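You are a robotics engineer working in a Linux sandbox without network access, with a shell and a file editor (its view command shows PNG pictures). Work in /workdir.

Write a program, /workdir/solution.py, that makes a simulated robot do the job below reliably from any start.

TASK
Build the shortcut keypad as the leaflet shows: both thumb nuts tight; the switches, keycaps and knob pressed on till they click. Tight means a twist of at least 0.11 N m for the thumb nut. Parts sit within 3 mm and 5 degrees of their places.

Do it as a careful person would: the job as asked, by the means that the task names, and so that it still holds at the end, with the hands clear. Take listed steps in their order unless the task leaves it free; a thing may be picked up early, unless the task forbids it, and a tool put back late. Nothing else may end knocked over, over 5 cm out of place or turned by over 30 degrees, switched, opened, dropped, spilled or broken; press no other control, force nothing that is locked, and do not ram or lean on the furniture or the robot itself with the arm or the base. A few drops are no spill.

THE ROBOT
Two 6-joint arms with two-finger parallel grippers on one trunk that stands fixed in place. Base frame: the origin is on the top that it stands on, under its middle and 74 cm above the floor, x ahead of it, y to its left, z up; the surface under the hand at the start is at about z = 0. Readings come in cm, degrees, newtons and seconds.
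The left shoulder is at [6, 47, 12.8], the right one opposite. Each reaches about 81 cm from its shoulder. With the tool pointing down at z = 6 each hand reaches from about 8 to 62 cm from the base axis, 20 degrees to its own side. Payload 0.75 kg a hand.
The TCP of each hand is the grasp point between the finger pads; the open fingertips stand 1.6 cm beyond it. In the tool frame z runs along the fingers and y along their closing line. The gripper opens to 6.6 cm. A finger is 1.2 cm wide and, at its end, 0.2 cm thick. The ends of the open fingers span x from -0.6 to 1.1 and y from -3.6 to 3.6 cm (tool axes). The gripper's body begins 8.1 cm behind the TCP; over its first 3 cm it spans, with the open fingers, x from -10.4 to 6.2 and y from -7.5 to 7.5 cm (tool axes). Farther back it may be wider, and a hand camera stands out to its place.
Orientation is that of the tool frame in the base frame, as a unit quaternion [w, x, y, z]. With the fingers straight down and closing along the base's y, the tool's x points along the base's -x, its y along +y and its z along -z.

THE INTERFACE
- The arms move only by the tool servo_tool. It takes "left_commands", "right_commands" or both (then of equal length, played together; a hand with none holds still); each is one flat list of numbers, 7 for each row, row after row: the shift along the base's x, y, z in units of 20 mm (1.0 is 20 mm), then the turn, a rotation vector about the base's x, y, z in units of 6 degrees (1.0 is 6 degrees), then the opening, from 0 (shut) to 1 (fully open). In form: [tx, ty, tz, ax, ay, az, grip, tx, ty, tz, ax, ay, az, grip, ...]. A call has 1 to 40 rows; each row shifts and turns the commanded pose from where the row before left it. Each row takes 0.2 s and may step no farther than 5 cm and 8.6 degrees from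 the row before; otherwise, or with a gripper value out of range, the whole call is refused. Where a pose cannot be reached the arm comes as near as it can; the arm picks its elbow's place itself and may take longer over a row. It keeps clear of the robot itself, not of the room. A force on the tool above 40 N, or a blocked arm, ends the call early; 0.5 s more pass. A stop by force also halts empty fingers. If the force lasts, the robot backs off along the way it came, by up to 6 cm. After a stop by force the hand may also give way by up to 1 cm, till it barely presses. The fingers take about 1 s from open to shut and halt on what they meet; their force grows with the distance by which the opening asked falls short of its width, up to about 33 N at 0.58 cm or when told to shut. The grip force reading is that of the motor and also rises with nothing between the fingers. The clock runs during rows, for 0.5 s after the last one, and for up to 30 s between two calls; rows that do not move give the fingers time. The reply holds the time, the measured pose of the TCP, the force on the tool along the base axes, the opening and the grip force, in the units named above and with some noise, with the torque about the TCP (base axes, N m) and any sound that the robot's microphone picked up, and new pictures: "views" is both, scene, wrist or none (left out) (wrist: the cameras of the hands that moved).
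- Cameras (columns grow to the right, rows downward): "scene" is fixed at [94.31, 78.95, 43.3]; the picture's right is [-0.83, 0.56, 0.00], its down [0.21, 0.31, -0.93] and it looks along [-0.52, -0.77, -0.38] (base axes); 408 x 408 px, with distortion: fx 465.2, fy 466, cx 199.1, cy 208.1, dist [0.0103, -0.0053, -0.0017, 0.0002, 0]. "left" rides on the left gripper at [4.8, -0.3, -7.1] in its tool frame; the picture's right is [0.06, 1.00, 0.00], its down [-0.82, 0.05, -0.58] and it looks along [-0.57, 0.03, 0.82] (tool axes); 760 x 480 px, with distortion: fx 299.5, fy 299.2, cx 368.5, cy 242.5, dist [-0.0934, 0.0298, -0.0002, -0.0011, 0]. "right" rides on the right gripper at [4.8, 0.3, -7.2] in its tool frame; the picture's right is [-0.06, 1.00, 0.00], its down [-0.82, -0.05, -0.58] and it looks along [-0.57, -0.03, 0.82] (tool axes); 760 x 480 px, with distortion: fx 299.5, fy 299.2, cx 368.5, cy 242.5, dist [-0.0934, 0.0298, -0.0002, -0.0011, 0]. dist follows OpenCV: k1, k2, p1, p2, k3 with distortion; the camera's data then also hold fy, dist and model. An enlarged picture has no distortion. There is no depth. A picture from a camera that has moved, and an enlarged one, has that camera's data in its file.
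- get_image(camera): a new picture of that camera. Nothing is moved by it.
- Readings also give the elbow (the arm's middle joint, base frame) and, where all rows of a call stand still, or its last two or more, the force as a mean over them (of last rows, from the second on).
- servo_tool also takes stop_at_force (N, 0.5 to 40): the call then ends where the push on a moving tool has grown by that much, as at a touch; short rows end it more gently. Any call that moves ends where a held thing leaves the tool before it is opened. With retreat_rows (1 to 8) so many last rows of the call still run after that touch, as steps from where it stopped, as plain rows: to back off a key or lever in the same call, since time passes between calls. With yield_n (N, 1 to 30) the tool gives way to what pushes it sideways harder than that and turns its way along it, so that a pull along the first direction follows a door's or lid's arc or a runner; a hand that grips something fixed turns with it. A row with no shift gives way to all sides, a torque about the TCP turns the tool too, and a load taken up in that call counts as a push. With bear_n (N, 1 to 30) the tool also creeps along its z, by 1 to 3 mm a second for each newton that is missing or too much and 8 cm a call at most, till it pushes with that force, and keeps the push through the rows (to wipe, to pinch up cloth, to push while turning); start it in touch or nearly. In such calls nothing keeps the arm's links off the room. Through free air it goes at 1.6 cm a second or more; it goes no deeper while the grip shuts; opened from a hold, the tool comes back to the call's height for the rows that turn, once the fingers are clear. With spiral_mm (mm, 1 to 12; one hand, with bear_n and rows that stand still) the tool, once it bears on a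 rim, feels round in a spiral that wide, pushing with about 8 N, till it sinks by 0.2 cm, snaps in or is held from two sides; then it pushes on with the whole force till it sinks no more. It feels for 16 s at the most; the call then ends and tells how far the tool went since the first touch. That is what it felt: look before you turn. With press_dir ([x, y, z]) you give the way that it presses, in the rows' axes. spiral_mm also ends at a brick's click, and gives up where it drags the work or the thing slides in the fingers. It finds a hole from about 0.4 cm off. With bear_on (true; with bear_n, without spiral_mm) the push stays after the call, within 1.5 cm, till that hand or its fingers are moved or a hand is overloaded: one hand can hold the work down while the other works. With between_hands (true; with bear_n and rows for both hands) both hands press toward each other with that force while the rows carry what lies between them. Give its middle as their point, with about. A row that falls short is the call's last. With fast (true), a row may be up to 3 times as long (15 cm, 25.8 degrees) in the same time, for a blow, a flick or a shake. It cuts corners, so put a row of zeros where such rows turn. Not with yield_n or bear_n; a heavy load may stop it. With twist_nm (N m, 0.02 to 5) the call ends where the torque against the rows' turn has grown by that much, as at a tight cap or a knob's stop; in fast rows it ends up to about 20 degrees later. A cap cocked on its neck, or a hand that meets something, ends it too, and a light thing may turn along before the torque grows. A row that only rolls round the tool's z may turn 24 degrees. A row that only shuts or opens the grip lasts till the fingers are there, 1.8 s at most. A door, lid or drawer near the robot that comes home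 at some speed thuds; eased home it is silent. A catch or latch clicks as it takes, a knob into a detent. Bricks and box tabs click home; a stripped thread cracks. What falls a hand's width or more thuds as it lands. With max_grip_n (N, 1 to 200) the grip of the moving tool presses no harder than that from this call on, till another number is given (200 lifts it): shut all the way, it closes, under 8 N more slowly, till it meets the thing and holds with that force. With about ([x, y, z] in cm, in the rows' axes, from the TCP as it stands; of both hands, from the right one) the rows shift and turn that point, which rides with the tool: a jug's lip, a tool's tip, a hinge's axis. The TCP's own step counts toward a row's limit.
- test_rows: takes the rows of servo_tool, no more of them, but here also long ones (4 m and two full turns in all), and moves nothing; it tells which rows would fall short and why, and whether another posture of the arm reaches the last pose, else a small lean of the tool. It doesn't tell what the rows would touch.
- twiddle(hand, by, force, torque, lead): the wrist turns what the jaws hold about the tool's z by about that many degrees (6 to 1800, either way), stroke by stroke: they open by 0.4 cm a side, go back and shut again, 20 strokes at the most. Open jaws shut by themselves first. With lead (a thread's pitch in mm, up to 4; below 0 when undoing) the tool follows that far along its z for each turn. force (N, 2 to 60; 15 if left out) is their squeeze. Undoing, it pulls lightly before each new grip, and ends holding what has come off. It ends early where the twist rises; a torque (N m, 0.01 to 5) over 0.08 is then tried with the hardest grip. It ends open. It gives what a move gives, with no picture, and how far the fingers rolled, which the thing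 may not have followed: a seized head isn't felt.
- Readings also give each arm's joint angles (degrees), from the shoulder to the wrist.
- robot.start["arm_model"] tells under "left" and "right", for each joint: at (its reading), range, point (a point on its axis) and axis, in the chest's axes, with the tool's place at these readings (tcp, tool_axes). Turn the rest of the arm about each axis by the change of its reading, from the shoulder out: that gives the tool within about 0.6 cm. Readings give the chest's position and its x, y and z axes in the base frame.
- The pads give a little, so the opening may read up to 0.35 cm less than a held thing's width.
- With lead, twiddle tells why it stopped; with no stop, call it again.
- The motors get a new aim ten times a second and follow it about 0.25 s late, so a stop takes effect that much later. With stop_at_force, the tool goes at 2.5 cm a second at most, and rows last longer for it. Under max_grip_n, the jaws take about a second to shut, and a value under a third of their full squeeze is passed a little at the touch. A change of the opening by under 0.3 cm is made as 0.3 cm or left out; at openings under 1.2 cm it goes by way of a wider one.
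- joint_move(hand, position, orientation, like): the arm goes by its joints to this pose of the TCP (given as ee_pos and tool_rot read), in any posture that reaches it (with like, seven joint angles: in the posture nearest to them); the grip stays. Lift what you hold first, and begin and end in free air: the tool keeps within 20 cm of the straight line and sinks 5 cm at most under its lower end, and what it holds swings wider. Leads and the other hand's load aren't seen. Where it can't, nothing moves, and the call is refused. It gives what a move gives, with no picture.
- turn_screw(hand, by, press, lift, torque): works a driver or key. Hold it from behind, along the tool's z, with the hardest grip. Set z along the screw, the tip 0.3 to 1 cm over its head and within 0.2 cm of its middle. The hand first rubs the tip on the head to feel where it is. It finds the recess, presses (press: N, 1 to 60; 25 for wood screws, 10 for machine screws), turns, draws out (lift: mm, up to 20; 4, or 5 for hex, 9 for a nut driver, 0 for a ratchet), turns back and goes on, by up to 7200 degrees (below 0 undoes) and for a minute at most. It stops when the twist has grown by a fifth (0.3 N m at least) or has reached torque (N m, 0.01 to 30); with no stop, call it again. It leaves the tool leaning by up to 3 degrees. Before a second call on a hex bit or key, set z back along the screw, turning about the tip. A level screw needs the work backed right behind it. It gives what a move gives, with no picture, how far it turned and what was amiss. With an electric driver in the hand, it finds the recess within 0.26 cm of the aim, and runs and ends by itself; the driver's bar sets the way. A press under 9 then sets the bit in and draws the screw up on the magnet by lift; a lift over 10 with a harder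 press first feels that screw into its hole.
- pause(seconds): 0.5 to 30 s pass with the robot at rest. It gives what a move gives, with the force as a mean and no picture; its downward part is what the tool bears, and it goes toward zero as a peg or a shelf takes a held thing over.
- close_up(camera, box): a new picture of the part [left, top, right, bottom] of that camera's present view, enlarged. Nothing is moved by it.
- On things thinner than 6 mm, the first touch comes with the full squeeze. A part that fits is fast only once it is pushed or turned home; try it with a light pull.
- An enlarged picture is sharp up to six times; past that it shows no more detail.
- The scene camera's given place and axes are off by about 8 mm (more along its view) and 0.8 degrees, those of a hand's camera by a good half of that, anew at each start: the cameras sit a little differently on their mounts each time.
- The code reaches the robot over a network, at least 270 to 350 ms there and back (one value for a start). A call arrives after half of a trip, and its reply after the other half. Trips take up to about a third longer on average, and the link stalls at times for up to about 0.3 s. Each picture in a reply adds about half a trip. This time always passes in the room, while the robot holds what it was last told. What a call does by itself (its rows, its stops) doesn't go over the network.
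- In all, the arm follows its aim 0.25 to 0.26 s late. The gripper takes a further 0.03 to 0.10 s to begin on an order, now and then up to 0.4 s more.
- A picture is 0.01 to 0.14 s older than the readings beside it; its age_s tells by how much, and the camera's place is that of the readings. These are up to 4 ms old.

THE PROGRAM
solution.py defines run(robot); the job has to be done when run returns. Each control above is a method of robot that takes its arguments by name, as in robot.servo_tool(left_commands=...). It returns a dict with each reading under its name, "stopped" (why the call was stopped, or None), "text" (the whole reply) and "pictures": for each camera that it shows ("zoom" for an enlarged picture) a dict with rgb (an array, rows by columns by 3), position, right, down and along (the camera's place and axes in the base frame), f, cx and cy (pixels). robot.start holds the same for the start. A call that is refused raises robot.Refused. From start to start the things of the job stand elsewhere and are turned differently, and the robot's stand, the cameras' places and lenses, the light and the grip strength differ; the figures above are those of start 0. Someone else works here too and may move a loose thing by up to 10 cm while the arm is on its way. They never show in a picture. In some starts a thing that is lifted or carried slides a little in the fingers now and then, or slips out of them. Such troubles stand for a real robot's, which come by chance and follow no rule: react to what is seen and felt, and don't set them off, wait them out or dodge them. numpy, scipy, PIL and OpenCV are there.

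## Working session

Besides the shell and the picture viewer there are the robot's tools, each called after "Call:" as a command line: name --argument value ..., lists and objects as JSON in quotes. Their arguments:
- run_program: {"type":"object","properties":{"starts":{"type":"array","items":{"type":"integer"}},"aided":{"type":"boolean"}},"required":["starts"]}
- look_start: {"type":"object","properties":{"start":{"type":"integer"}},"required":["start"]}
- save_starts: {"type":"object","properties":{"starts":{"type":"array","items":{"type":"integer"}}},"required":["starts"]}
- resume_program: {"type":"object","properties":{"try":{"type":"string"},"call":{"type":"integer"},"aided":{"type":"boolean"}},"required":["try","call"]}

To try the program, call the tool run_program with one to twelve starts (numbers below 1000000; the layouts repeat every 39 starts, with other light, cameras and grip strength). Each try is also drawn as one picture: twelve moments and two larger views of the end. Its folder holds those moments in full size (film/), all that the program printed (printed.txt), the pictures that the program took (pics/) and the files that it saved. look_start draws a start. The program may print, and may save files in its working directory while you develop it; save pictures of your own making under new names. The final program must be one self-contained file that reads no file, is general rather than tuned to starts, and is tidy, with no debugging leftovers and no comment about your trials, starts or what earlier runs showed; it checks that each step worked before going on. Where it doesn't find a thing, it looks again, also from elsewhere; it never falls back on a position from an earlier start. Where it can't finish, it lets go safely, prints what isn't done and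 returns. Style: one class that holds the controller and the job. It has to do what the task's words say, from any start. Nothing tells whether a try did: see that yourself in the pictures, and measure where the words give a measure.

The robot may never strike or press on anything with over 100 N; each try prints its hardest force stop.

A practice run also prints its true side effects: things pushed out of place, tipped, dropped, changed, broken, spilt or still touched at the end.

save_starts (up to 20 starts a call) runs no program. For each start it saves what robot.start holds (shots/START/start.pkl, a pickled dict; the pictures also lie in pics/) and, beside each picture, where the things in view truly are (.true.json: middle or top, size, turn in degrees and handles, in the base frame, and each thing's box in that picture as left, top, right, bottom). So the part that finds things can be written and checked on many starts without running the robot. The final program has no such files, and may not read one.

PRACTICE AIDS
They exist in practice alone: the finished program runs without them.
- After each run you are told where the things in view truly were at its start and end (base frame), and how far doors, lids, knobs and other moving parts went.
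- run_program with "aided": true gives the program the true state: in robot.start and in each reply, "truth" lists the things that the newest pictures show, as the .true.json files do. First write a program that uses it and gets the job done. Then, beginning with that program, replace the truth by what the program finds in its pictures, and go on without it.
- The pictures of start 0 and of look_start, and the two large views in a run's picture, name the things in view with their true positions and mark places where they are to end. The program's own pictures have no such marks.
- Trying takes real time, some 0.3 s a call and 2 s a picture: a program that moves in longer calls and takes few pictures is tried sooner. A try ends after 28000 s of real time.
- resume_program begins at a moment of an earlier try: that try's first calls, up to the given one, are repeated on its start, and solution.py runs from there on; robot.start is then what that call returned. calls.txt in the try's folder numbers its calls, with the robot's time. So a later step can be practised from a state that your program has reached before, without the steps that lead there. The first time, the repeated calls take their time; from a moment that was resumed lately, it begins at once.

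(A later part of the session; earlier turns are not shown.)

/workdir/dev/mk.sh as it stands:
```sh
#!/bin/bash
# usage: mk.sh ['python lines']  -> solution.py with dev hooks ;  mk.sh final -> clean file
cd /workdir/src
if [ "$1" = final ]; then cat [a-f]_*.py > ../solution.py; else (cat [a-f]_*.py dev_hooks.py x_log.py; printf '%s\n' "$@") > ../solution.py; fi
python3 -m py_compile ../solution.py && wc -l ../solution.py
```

```bash
cd /workdir; sed -n 360,700p src/f_job.py
```

```text
        part, rest, self.stray = PARTS[name], place[2, 3], place
        arm.grip = min((part.width + 1.3) / FULL_OPENING, 1)
        for height, slack in ((5, 0.8), (2, 0.4)):
            self.travel(arm, raised(place, height) @ grasp, CARRY_HEIGHT)
            view = self.look(arm)
            if name in ('board', 'plate'):
                self.level(view, alone(name), place, slack)
            elif self.is_on_case(place[:3, 3]):
                self.level(view, self.body(), self.case, 1.0, [(SHAPES[name], place)])
            elif height > 2:
                self.level(view, alone('tray'), arm.tray, 1.0)
            seen = self.inspect(arm, name, place, slack, view)
            place = levelled(seen, rest if part.period > 90 else seen[2, 3])
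        if part.period > 90:
            self.settle(arm, raised(place, 1.4) @ grasp, 0.15, 3, height=0.3)
        self.move(arm, place @ grasp, pace=1.5, touching=True)
        if (self.tool(arm) - place @ grasp)[2, 3] > 0.55:
            self.shunned.append(yaw_of(place))
            raise RuntimeError(f'the fingers do not get down beside the {part.title}')
        self.settle(arm, place @ grasp, 0.12, 5, height=0.1)
        self.clasp(arm, name, place)
        arm.load.at[1, 3] = 0
        self.move(arm, raised(place, 4.5) @ grasp)
        if part.period > 90:
            self.check_load(self.look(arm), 0.2)
        else:
            self.check_load_closely(arm)

    def set_down(self, arm, place):
        """Stands the held part on a level spot and lets go of it."""
        self.travel(arm, raised(place, 0.7) @ inv(arm.load.at), CARRY_HEIGHT + 0.5)
        self.settle(arm, raised(place, 0.5) @ inv(arm.load.at), 0.15, 3, height=0.2)
        self.move(arm, raised(place, -0.15) @ inv(arm.load.at), pace=1, touching=True)
        self.release(arm, 4)

    def recover(self):
        """After a setback: lays a part that is still held back where it came from, and lifts the hands clear."""
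        for arm in self.arms.values():
            try:
                if arm.load and arm.load.name != 'case':
                    if self.is_holding(arm):
                        self.stray = arm.load.source
                        self.set_down(arm, arm.load.source)
                    else:
                        self.stray = self.tool(arm) @ arm.load.at
            except SETBACKS as setback:
                print(f'Then {setback}.')
            try:
                if arm.load:
                    self.release(arm, 2)
                if not arm.parked:
                    self.move(arm, raised(self.tool(arm), max(10 - self.tool(arm)[2, 3], 0)))
            except SETBACKS as setback:
                print(f'Then {setback}.')

    # ------------------------------------------------------------ mounting parts

    def over(self, arm, seat, height, offset=(0, 0)):
        """The tool pose that holds its part above a seat on the case."""
        return self.case @ flat(*offset, height) @ seat @ inv(arm.load.at)

    def bring_over(self, arm, seat):
        """Carries a small part to just above its seat, measuring both on the way down."""
        self.travel(arm, self.over(arm, seat, CARRY_HEIGHT), CARRY_HEIGHT)
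        self.sight(arm, 1.0)
        self.move(arm, self.over(arm, seat, PARTS[arm.load.name].hover + 0.7))
        self.sight(arm, 0.3)

    def sinks(self, arm, goal, limit):
        """Lowers the held part, and tells whether it got below a height."""
        self.move(arm, goal, pace=1, touching=True)
        return (self.tool(arm) @ arm.load.at)[2, 3] < limit

    def is_centred(self, arm, seat):
        """Whether a picture confirms that the held part has sunk onto its seat and not beside it."""
        self.sight(arm, 0.3)
        x, y, z = (inv(self.case @ seat) @ self.tool(arm) @ arm.load.at)[:3, 3]
        return np.hypot(x, y) < 0.2 and z < PARTS[arm.load.name].blocked + 0.05

    def lower_on(self, arm, seat, span=1.0):
        """Lowers the held part till it has found its stud, hole or stem, feeling round about while it is blocked.

        A round part swings unseen in the fingers each time that it is blocked, so it gets few tries on one grip.
        """
        part = PARTS[arm.load.name]
        depths = [(part.probe, part.blocked)] + [(part.seat - 0.05, part.seat + 0.45)] * (part.period > 90)
        for offset in [(0, 0), *islice(self.probes, len(PROBES) if part.period else 3)]:
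            self.settle(arm, self.over(arm, seat, part.hover, offset), 0.05 + 0.002 * span, 10, span, 0.12)
            sunk = all(self.sinks(arm, self.over(arm, seat, aim, offset), limit) for aim, limit in depths)
            if sunk and (part.period or self.is_centred(arm, seat)):
                return offset
            self.move(arm, self.over(arm, seat, part.hover + 0.6, offset))
            if part.period > 90:
                self.check_load(self.look(arm), 0.4)
            else:
                self.sight(arm, 0.3)
        raise RuntimeError(f'the {part.title} does not go onto its seat')

    def is_seated(self, arm, name, seat, height):
        """Tells from a picture whether a part sits so high on its seat; if not, notes where it is."""
        part, view = PARTS[name], self.look(arm)
        place = self.case @ raised(seat, height)
        case = self.level(view, alone('case') if part.period > 90 else self.body(), self.case, 0.5, [(SHAPES[name], place)])
        measured = shows_case(case)
        self.case_lost = not measured and name != 'plate'
        if measured:
            self.case = levelled(case.place, 0)
            place = self.case @ raised(seat, height)
        if part.period <= 90:
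            view = self.look(arm, place[:3, 3], 7.5)
        hidden = self.placed(self.body()) if name == 'weight' else self.fittings()
        found = self.locate(view, alone(name), place, (0.3, 0.3, 0.4, 3, 3, 3 if part.period else 0.01), hidden)
        miss = between(place, found.place)
        highest = 0.1 if name == 'weight' else 0.6 if name == 'plate' else 0.27
        seated = found.share > 0.45 and norm(miss[:2]) < 0.3 and -0.6 < miss[2] < highest and np.degrees(norm(miss[3:])) < 5
        self.stray_seen = not seated and found.share > 0.8
        self.stray = None if seated else levelled(found.place, found.place[2, 3]) if self.stray_seen else place
        return seated

    def lay_in(self, name):
        """Lays the weight in its pocket, or the board or the plate over the studs, which they hide from above."""
        arm, part, seat = self.right, PARTS[name], np.eye(4)
        place = self.find_part(arm, name)
        self.pick(arm, name, *self.choose_grasp(arm, name, place, [self.case @ flat(0, y, 5.5) for y in (-4, 4)]))
        sightings = []
        for side, height in ((0, 6), (0, 2.3)) if name == 'weight' else ((-4, 5.5), (-4, 3.5), (4, 3.5)):
            self.travel(arm, self.over(arm, seat, height, (0, side)), 5)
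            self.sight(arm, 1.0)
            sightings.append(self.case)
        if name == 'weight':
            self.settle(arm, self.over(arm, seat, part.hover), 0.045, 20, 5.5, 0.18)
        else:
            self.case = stepped(sightings[1], between(*sightings[1:]) / 2)
            self.travel(arm, self.over(arm, seat, part.hover + 1), 5)
            self.check_load(self.look(arm), 0.15)
            self.lower_on(arm, seat, 8.6)
        self.release(arm, 5)
        if not self.is_seated(arm, name, seat, part.seat):
            raise RuntimeError(f'the {part.title} is not in its place')

    def press_on(self, name, x):
        """Sets a switch, a keycap or the knob on its seat and presses till it clicks."""
        arm, part, seat = self.left, PARTS[name], flat(x)
        place = self.find_part(arm, name)
        place, grasp = self.choose_grasp(arm, name, place, [self.case @ flat(x, 0, z) for z in (part.seat, CARRY_HEIGHT)])
        self.pick(arm, name, place, grasp)
        self.bring_over(arm, seat)
        self.clicked = False
        offset = self.lower_on(arm, seat)
        self.push(arm, self.over(arm, seat, part.seat, offset), (0.3, 0.6))
        self.move(arm, self.tool(arm), touching=True)  # eases the push, lest the part shoot out of the opening fingers
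        self.stray = levelled(self.tool(arm) @ arm.load.at, part.seat)
        self.release(arm, 2.5)
        for _ in range(3):
            if not self.clicked:
                self.press_with_tips(arm, name, self.inspect(arm, name, self.stray, 0.3), grasp)
        self.move(arm, raised(self.tool(arm), 1.5))
        if not (self.is_seated(arm, name, seat, part.seat) or self.clicked):
            raise RuntimeError(f'the {part.title} is not in its place')
        return self.clicked

    def push(self, arm, level, depths):
        """Aims ever deeper below a pose, which presses ever harder, till there is a click or the push is firm."""
        drift = np.zeros(3)
        for depth in depths:
            if self.clicked or self.reply[arm.name + '_contact_force'][2] > 31:
                break
            self.move(arm, pose(-drift - depth * UP) @ level, pace=1, touching=True)
            drift += 0.7 * (self.tool(arm) - level)[:3, 3] * (1, 1, 0)

    def press_with_tips(self, arm, name, place, grasp):
        """Presses on the middle of a part's top with the shut fingertips."""
        part, tilt = PARTS[name], lean_of(grasp)
        yaw = yaw_of(self.case @ grasp @ pose(rotation=DOWN))
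        top = pinching((*place[:2, 3], part.seat + part.top), yaw, tilt, PAD_MIDDLE - 0.35 * (tilt > 5))
        self.set_opening(arm, 0)
        self.settle(arm, raised(top, 0.8), 0.08, 8, height=0.2)
        self.push(arm, top, np.arange(0.3, 3.4, 0.25))
        self.move(arm, raised(top, 2))
        self.set_opening(arm, part.width + 1.2)

    def start_nut(self, stud, x):
        """Sets a nut on a stud, where its thread catches. With an x, the left hand passes it to the right one there."""
        arm, seat = self.left, flat(*stud)
        place = self.find_part(arm, 'nut')
        spot = seat if x is None else flat(x)
        self.pick(arm, 'nut', *self.choose_grasp(arm, 'nut', place, [self.case @ raised(spot, z) for z in (3, CARRY_HEIGHT)]))
        if x is not None:
            self.travel(arm, self.over(arm, spot, CARRY_HEIGHT - 1), CARRY_HEIGHT)
            self.sight(arm, 1.0)
            self.set_down(arm, self.case @ raised(spot, PLATE_TOP))
            self.stray = self.case @ raised(spot, PLATE_TOP)
            arm, grasp = self.right, pinching(UP * 0.5, 0)
            self.make_way_for(arm)
            self.travel(arm, self.case @ raised(spot, PLATE_TOP + 5) @ grasp, CARRY_HEIGHT + 2)
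            self.sight(arm, 1.0, [(SHAPES['nut'], raised(spot, PLATE_TOP))])
            self.pick(arm, 'nut', self.case @ raised(spot, PLATE_TOP), grasp)
        self.bring_over(arm, seat)
        self.lower_on(arm, seat)
        self.release(arm, 4)
        if not self.is_seated(arm, 'nut', seat, THREAD_START):
            raise RuntimeError('the thumb nut has not caught on its stud')

    def stroke_for(self, arm, stud):
        """The way that a hand faces at the start of its longest free stroke on a stud, and that stroke's angle."""
        yaws = self.heading(arm, self.case @ flat(*stud)) + np.arange(150, -151, -10)
        spare = self.spare_round(arm, self.case, stud, yaws)
        runs, _ = label(spare > min(2, minimum_filter1d(spare, 13, mode='constant', cval=-99).max()) - 0.01)
        longest = yaws[runs == np.bincount(runs)[1:].argmax() + 1]
        return longest[0], longest[0] - longest[-1]

    def nut_on(self, stud):
        """A started nut in the case's frame, as far down as its turns have brought it."""
        return SHAPES['nut'], flat(*stud, max(THREAD_START - NUT_PITCH * self.started[stud] / 360, PLATE_TOP))

    def regrip_nut(self, arm, stud):
        """Opens, rolls back, takes the nut anew and bears on it, so that the case stays put. Gives the stroke's angle."""
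        arm.load = None
        self.set_opening(arm, 3.6)
        yaw, stroke = self.stroke_for(arm, stud)
        heading = self.heading(arm, self.tool(arm))
        back = wrap(yaw - heading) - wrap(yaw_of(self.tool(arm) @ pose(rotation=DOWN)) - heading)
        if abs(back) > 5:
            self.move(arm, raised(self.tool(arm), max(PLATE_TOP + FINGERTIP + 1 - self.tool(arm)[2, 3], 0.3)))
            self.roll(arm, -back, 24)
        self.sight(arm, 0.4, [self.nut_on(stud)])
        self.settle(arm, pinching(carry(self.case, (*stud, 2.9)), yaw, 0, ROLL_AXIS), 0.12, 5, height=0.12)
        self.clasp(arm, 'nut', self.case @ flat(*stud, PLATE_TOP))
        arm.load = None
        self.bear_down(arm, stud, 0.2)
        return stroke

    def bear_down(self, arm, stud, depth):
        """Presses on a held nut, leaning against the arm's bending and onto the case's far end, which then resists turning."""
        tool = self.tool(arm)
        ways = flat(yaw=self.heading(arm, tool))[:3, 0] - np.sign(stud[0]) * self.case[:3, 0]
        lean = turn(np.cross(UP, ways) * np.radians(1.4 * depth))
        self.move(arm, pose(tool[:3, 3] - depth * UP, lean @ tool[:3, :3]), touching=True)

    def twist(self, arm):
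        """The torque with which the nut resists the wrist, in N m."""
        return -np.dot(self.reply[arm.name + '_moment'], self.read(arm)[:3, 2])

    def screw_on(self, stud):
        """Starts a nut on a stud, runs it down stroke by stroke and makes it tight."""
        _, arm, x = max(self.nut_options(self.case, stud), key=lambda option: option[0])
        if stud not in self.started:
            self.start_nut(stud, x)
            self.started[stud] = 0.0
        self.make_way_for(arm)
        arm.grip = 3.6 / FULL_OPENING
        self.travel(arm, pinching(carry(self.case, (*stud, 6.5)), self.stroke_for(arm, stud)[0], 0, ROLL_AXIS), CARRY_HEIGHT + 1)
        self.sight(arm, 1.0, [self.nut_on(stud)])
        while self.started[stud] < 4000:
            stroke = self.regrip_nut(arm, stud)
            if self.started[stud] + stroke < FREE_RUN:
                self.started[stud] += self.roll(arm, stroke, 24, NUT_PITCH, twist_nm=0.1)
                if self.reply['stopped']:
                    self.started[stud] = FREE_RUN
            elif self.snug_up(arm, stud, stroke):
                self.set_opening(arm, 4)
                self.move(arm, raised(self.tool(arm), 4))
                if not self.is_seated(arm, 'nut', flat(*stud), PLATE_TOP):
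                    raise RuntimeError('the thumb nut is not down on the plate')
                return
        raise RuntimeError('the thumb nut does not get tight')

    def snug_up(self, arm, stud, stroke):
        """Turns a nut in short steps, and in shorter ones once it resists. Tells whether the twist got high enough."""
        self.bear_down(arm, stud, 0.55)
        twists = [0.0, 0.0]
        while stroke > 0 and np.mean(twists[-2:]) < SNUG_TWIST and sum(twist > SEAT_TWIST for twist in twists) < 8:
            step = 4 if twists[-1] > SEAT_TWIST else 15
            self.started[stud] += self.roll(arm, step, step, NUT_PITCH) if twists[-1] < SNUG_TWIST + 0.04 else 0
            twists.append(self.twist(arm))
            stroke -= step
        return np.mean(twists[-2:]) > SNUG_TWIST - 0.04

    # ------------------------------------------------------------ the job

    def mount(self, name, x, y):
        """One step of the leaflet, begun anew after a setback."""
        self.probes, self.shunned, self.stray, self.stray_seen = cycle(PROBES), [], None, False
        for _ in range(8):
            try:
                if self.case_lost:
                    self.find_case()
                if name == 'nut':
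                    self.bring_case(1 + STUDS.index((x, y)))
                    self.screw_on((x, y))
                elif PARTS[name].top:
                    self.bring_case(KEYING)
                    if not self.press_on(name, x):
                        print(f'The {PARTS[name].title} is pressed home firmly, but no click was heard.')
                else:
                    self.bring_case(LAYING)
                    self.lay_in(name)
                self.mounted.append((name, x, y))
                return
            except SETBACKS as setback:
                print(f'Setback with the {PARTS[name].title}: {setback}.')
                self.recover()
        raise RuntimeError(f'the {PARTS[name].title} could not be mounted')

    def build(self):
        try:
            if self.case is None:
                self.survey()
            for step in STEPS[len(self.mounted):]:
                self.mount(*step)
            print('The keypad is built.')
        except SETBACKS as failure:
            self.recover()
            missing = ', '.join(PARTS[name].title for name, _, _ in STEPS[len(self.mounted):])
            print(f'Stopped, as {failure}. Not mounted: {missing}.')
        for arm in self.arms.values():
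            try:
                self.park(arm)
            except SETBACKS as setback:
                print(f'The {arm.name} hand could not be parked: {setback}.')


def run(robot):
    KeypadBuilder(robot).build()
```

```bash
cd /workdir; dev/mk.sh; cat src/dev_hooks.py src/x_log.py
```

```text
1689 ../solution.py


# ================= development only
import pickle, time, os, copy, traceback
np.set_printoptions(precision=2, suppress=True, linewidth=220)
LOG = []
STATES = {}
VIEWS = []
def draw(v, *fits, scale=1):
    im = cv2.resize((v.rgb[..., ::-1] * 255).astype(np.uint8), None, fx=scale, fy=scale, interpolation=cv2.INTER_CUBIC)
    for f in fits:
        s = f.samples
        if s is None: continue
        for p, g in zip(s.at, s.good):
            cv2.circle(im, tuple((((p + .5) * scale - .5) * 16).round().astype(int)), 14, (0, 255, 255) if g else (0, 0, 255), -1, cv2.LINE_AA, 4)
    return im
def shot(v, tag, *fits):
    n = len(LOG)
    cv2.imwrite(f'v{n:03d}_{tag}.jpg', draw(v, *fits), [1, 92])
    d = {k: x for k, x in vars(v).items() if k not in ('rgb', 'hsv', 'maps', 'arm')}
    d.update(rgb=cv2.imencode('.png', (v.rgb * 255).round().astype(np.uint8))[1], arm=copy.deepcopy(v.arm), fits=[(f.pose, getattr(f, 'place', None)) for f in fits])
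    pickle.dump(d, open(f'v{n:03d}_{tag}.pkl', 'wb'))
def load_view(path):
    d = pickle.load(open(path, 'rb')); v = Record(**d); v.rgb = cv2.imdecode(d['rgb'], 1).astype(np.float32) / 255
    v.hsv = cv2.cvtColor(v.rgb, cv2.COLOR_RGB2HSV); v.maps = {}
    return v
def six(T):
    return np.r_[T[:3, 3], np.degrees(turn_of(T[:3, :3]))]
def xyzt(T):
    return np.r_[T[:3, 3], -np.degrees(righting(T[:3, 2] * np.sign(T[2, 2])))[:2], yaw_of(T if T[2, 2] > 0 else T @ pose(rotation=DOWN))]
def dsix(A, B):
    return np.r_[B[:3, 3] - A[:3, 3], np.degrees(turn_of(B[:3, :3] @ A[:3, :3].T))]
class Spy:
    def __init__(s, robot): s.r = robot; s.start = robot.start; s.Refused = robot.Refused; s.truth = robot.start.get('truth')
    def __getattr__(s, name):
        def f(**k):
            r = getattr(s.r, name)(**k)
            LOG.append((name, k, {a: b for a, b in r.items() if a != 'pictures'}))
            if r.get('truth') and r.get('pictures'): s.truth = r['truth']
            if name not in ('get_image', 'close_up'):
                extra = {a: b for a, b in r.items() if not a.startswith(('left_', 'right_', 'chest')) and a not in ('t', 'text', 'pictures', 'truth', 'stopped', 'stops so far') and 'mean force' not in a and 'joints allow' not in a}
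                if extra or r['stopped']: print('   !', len(LOG), name, r['t'], r['stopped'], extra)
            return r
        return f
def things(truth):
    T = {}
    for t in (truth['things'] if isinstance(truth, dict) else truth): T.setdefault(t['name'], []).append(t)
    return T
def save_state(b, tag=''):
    print('== state', len(LOG), tag, 't', b.reply['t'])
    pickle.dump((len(LOG), {k: ({a: c for a, c in v.items() if a != 'pictures'} if k == 'reply' else v) for k, v in vars(b).items() if k not in ("robot", "probes")}), open(f'state{len(LOG):03d}.pkl', 'wb'))
def load_state(robot, path):
    b = KeypadBuilder.__new__(KeypadBuilder); n, d = pickle.load(open(path, 'rb')); b.stage = None; vars(b).update(d); b.robot = robot
    LOG.extend([None] * n)
    return b
def run(robot):
    try: experiment(Spy(robot))
    except Exception: traceback.print_exc(file=__import__('sys').stdout)
    pickle.dump(LOG, open('log.pkl', 'wb'))

# ================= tracing wrapper
TRUE = dict(case='keypad case', weight='brass weight', board='keypad board', plate='switch plate', nut='thumb nut', switch='key switch',
            knob='volume knob', leaflet='leaflet', tray='tray', **{c: c + ' keycap' for c in KEYS})
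def name_of(shape):
    return next((n for n, s in SHAPES.items() if s is shape), 'jaws')
def fmt(a): return '[' + ' '.join('%.2f' % x for x in np.ravel(a)) + ']'
DEPTH = [0]; KNOWN = {}; FITS = []; CUR = {}
def flush_view():
    if CUR.get('view') is not None:
        v, n = CUR['view'], CUR['n']
        cv2.imwrite(f'v{n:04d}.jpg', draw(v, *FITS), [1, 85])
        d = {k: x for k, x in vars(v).items() if k not in ('rgb', 'hsv', 'maps', 'arm')}
        d.update(arm=CUR['arm'], pic=n, fits=[(f.name, f.pose, f.guess) for f in FITS])
        pickle.dump(d, open(f'v{n:04d}.pkl', 'wb'))
    FITS.clear(); CUR.clear()
TRACE = open('trace.txt', 'w'); say = print
def print(*a, **k):
    say(*a, file=TRACE, flush=True)
    if not str(a[0]).startswith(('==', '   !')): say(*a)
def out(b, *a): say('%4d %6.1f' % (len(LOG), b.reply['t']), ' ' * DEPTH[0], *a, file=TRACE, flush=True)
def brief(x):
    if isinstance(x, Record): return getattr(x, 'name', 'view')
    if isinstance(x, np.ndarray): return fmt(xyzt(x)) if x.shape == (4, 4) else fmt(x) if x.size < 7 else str(x.shape)
    if isinstance(x, (list, tuple)): return '(' + ','.join(brief(y) for y in x) + ')' if len(x) < 4 and not any(isinstance(y, (list, tuple)) for y in x) else '..'
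    return '%.2f' % x if isinstance(x, float) else str(x)
def traced(name, result=False):
    f = getattr(KeypadBuilder, name)
    def g(b, *a, **k):
        if not result: out(b, name, *map(brief, a))
        DEPTH[0] += 1
        try: r = f(b, *a, **k)
        finally: DEPTH[0] -= 1
        if result: out(b, name, *map(brief, a), '->', brief(r))
        return r
    setattr(KeypadBuilder, name, g)
for _n in 'survey square_up find_part pick bring_case shift_case lay_in press_on screw_on start_nut set_down recover lower_on press_with_tips snug_up release'.split(): traced(_n)
for _n in 'find_large find_leaflet spot_part choose_grasp is_seated stroke_for is_centred'.split(): traced(_n, True)
def truth_near(b, name, place):
    if not b.robot.truth: return ''
    KNOWN.update(things(b.robot.truth))
    c = [t for n, ts in KNOWN.items() if n.endswith(TRUE.get(name, '?')) for t in ts]
    if not c: return ''
    p = carry(place, (-21, 9.65, 0)) if name == 'leaflet' else place[:3, 3]
    t = min(c, key=lambda t: norm(np.subtract(t['centre'][:2], p[:2])))
    return f"true {t['centre']} {t['yaw']} {t['tilt']} d {fmt(p[:2] - t['centre'][:2])}"
def hook():
    K = KeypadBuilder; look, locate, level, move, settle, roll, refit, mount, clasp = K.look, K.locate, K.level, K.move, K.settle, K.roll, K.refit_load, K.mount, K.clasp
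    fit0 = fit
    def fit1(view, group, guess, *a, **k):
        f = fit0(view, group, guess, *a, **k); f.name = '+'.join(name_of(s) for s, _ in group[:3]); f.guess = guess
        if view is CUR.get('view') and not (len(a) == 5 and a[3] == (8, 5, 3, 2.5, 2)): FITS.append(f)
        return f
    globals()['fit'] = fit1
    def look1(b, arm, *a, **k):
        flush_view(); v = look(b, arm, *a, **k); CUR.update(view=v, n=len(LOG), arm=copy.deepcopy(arm)); return v
    def locate1(b, view, group, guess, *a, **k):
        f = locate(view, group, guess, *a, **k)
        if FITS and view is CUR.get('view'): FITS[-1] = f
        if f.share < .3 and f.name != 'case' and len(FITS) > 2: return f
        out(b, '. fit', f.name, fmt(xyzt(f.place)), 'from', fmt(xyzt(guess)[[0, 1, 2, 5]]), 'share %.2f n %d' % (f.share, f.count), truth_near(b, name_of(group[0][0]), f.place)); return f
    def level1(b, view, *a, **k):
        f = level(b, view, *a, **k)
        if f.levelled: out(b, '.   level', fmt(xyzt(f.place)), 'twist', fmt(np.degrees(view.arm.twist)), 'lift %.2f' % view.arm.lift)
        return f
    def refit1(b, view, slack):
        r = refit(b, view, slack); f = FITS[-1]; l = view.arm.load
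        out(b, '. held', l.name, r, 'share %.2f n %d' % (f.share, f.count), 'moved', fmt(six(inv(f.guess) @ f.pose)), 'at', fmt(xyzt(b.tool(view.arm) @ l.at)), truth_near(b, l.name, b.tool(view.arm) @ l.at)); return r
    ERR = []
    def move1(b, arm, *goals, **k):
        move(b, arm, *goals, **k); e = dsix(goals[-1], b.tool(arm))
        if ERR: ERR.append(e)
        else: out(b, '> mv', arm.name[0], fmt(xyzt(goals[-1])), 'err', fmt(e), 'F', b.reply[arm.name + '_contact_force'], 'sp %.1f' % b.spare(arm, goals[-1]),
                  *(['load z %.2f' % (b.tool(arm) @ arm.load.at)[2, 3]] if arm.load else []))
    def settle1(b, arm, goal, *a, **k):
        ERR[:] = [dsix(goal, b.tool(arm))]
        try: ok = settle(b, arm, goal, *a, **k)
        finally: es = ERR[:]; ERR.clear()
        out(b, '> st', arm.name[0], fmt(xyzt(goal)), ok, ' '.join('(%.1f %.1f %.1f %.1f)' % tuple(e[[0, 1, 2, 5]] * [10, 10, 10, 1]) for e in es[1:]), 'F', b.reply[arm.name + '_contact_force'], 'sp %.1f' % b.spare(arm, goal)); return ok
    def roll1(b, arm, angle, *a, **k):
        r = roll(b, arm, angle, *a, **k)
        out(b, '> roll', '%.0f %.1f' % (angle, r), fmt(xyzt(b.tool(arm))), 'twist %.3f' % b.twist(arm), 'F', b.reply[arm.name + '_contact_force'], 'op', b.opening(arm), b.started); return r
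    def clasp1(b, arm, name, place):
        try: clasp(b, arm, name, place)
        finally: out(b, 'clasp', name, b.opening(arm), 'F', b.reply[arm.name + '_contact_force'])
    def mount1(b, *step):
        if len(b.mounted) >= STOP_AFTER: raise SystemExit
        save_state(b, 'before %s %d' % (step[0], len(b.mounted))); mount(b, *step)
    K.look, K.locate, K.level, K.move, K.settle, K.roll, K.refit_load, K.mount, K.clasp = look1, locate1, level1, move1, settle1, roll1, refit1, mount1, clasp1
hook()
TRAYS = {}
STOP_AFTER = 99; RESUME = None
def experiment(robot):
    if robot.truth: KNOWN.update(things(robot.truth))
    b = load_state(robot, RESUME) if RESUME else KeypadBuilder(robot)
    try: b.build()
    except SystemExit: pass
    finally: flush_view()
    save_state(b, 'end'); print('mounted', len(b.mounted), 'cpu %.0f' % time.process_time())
```

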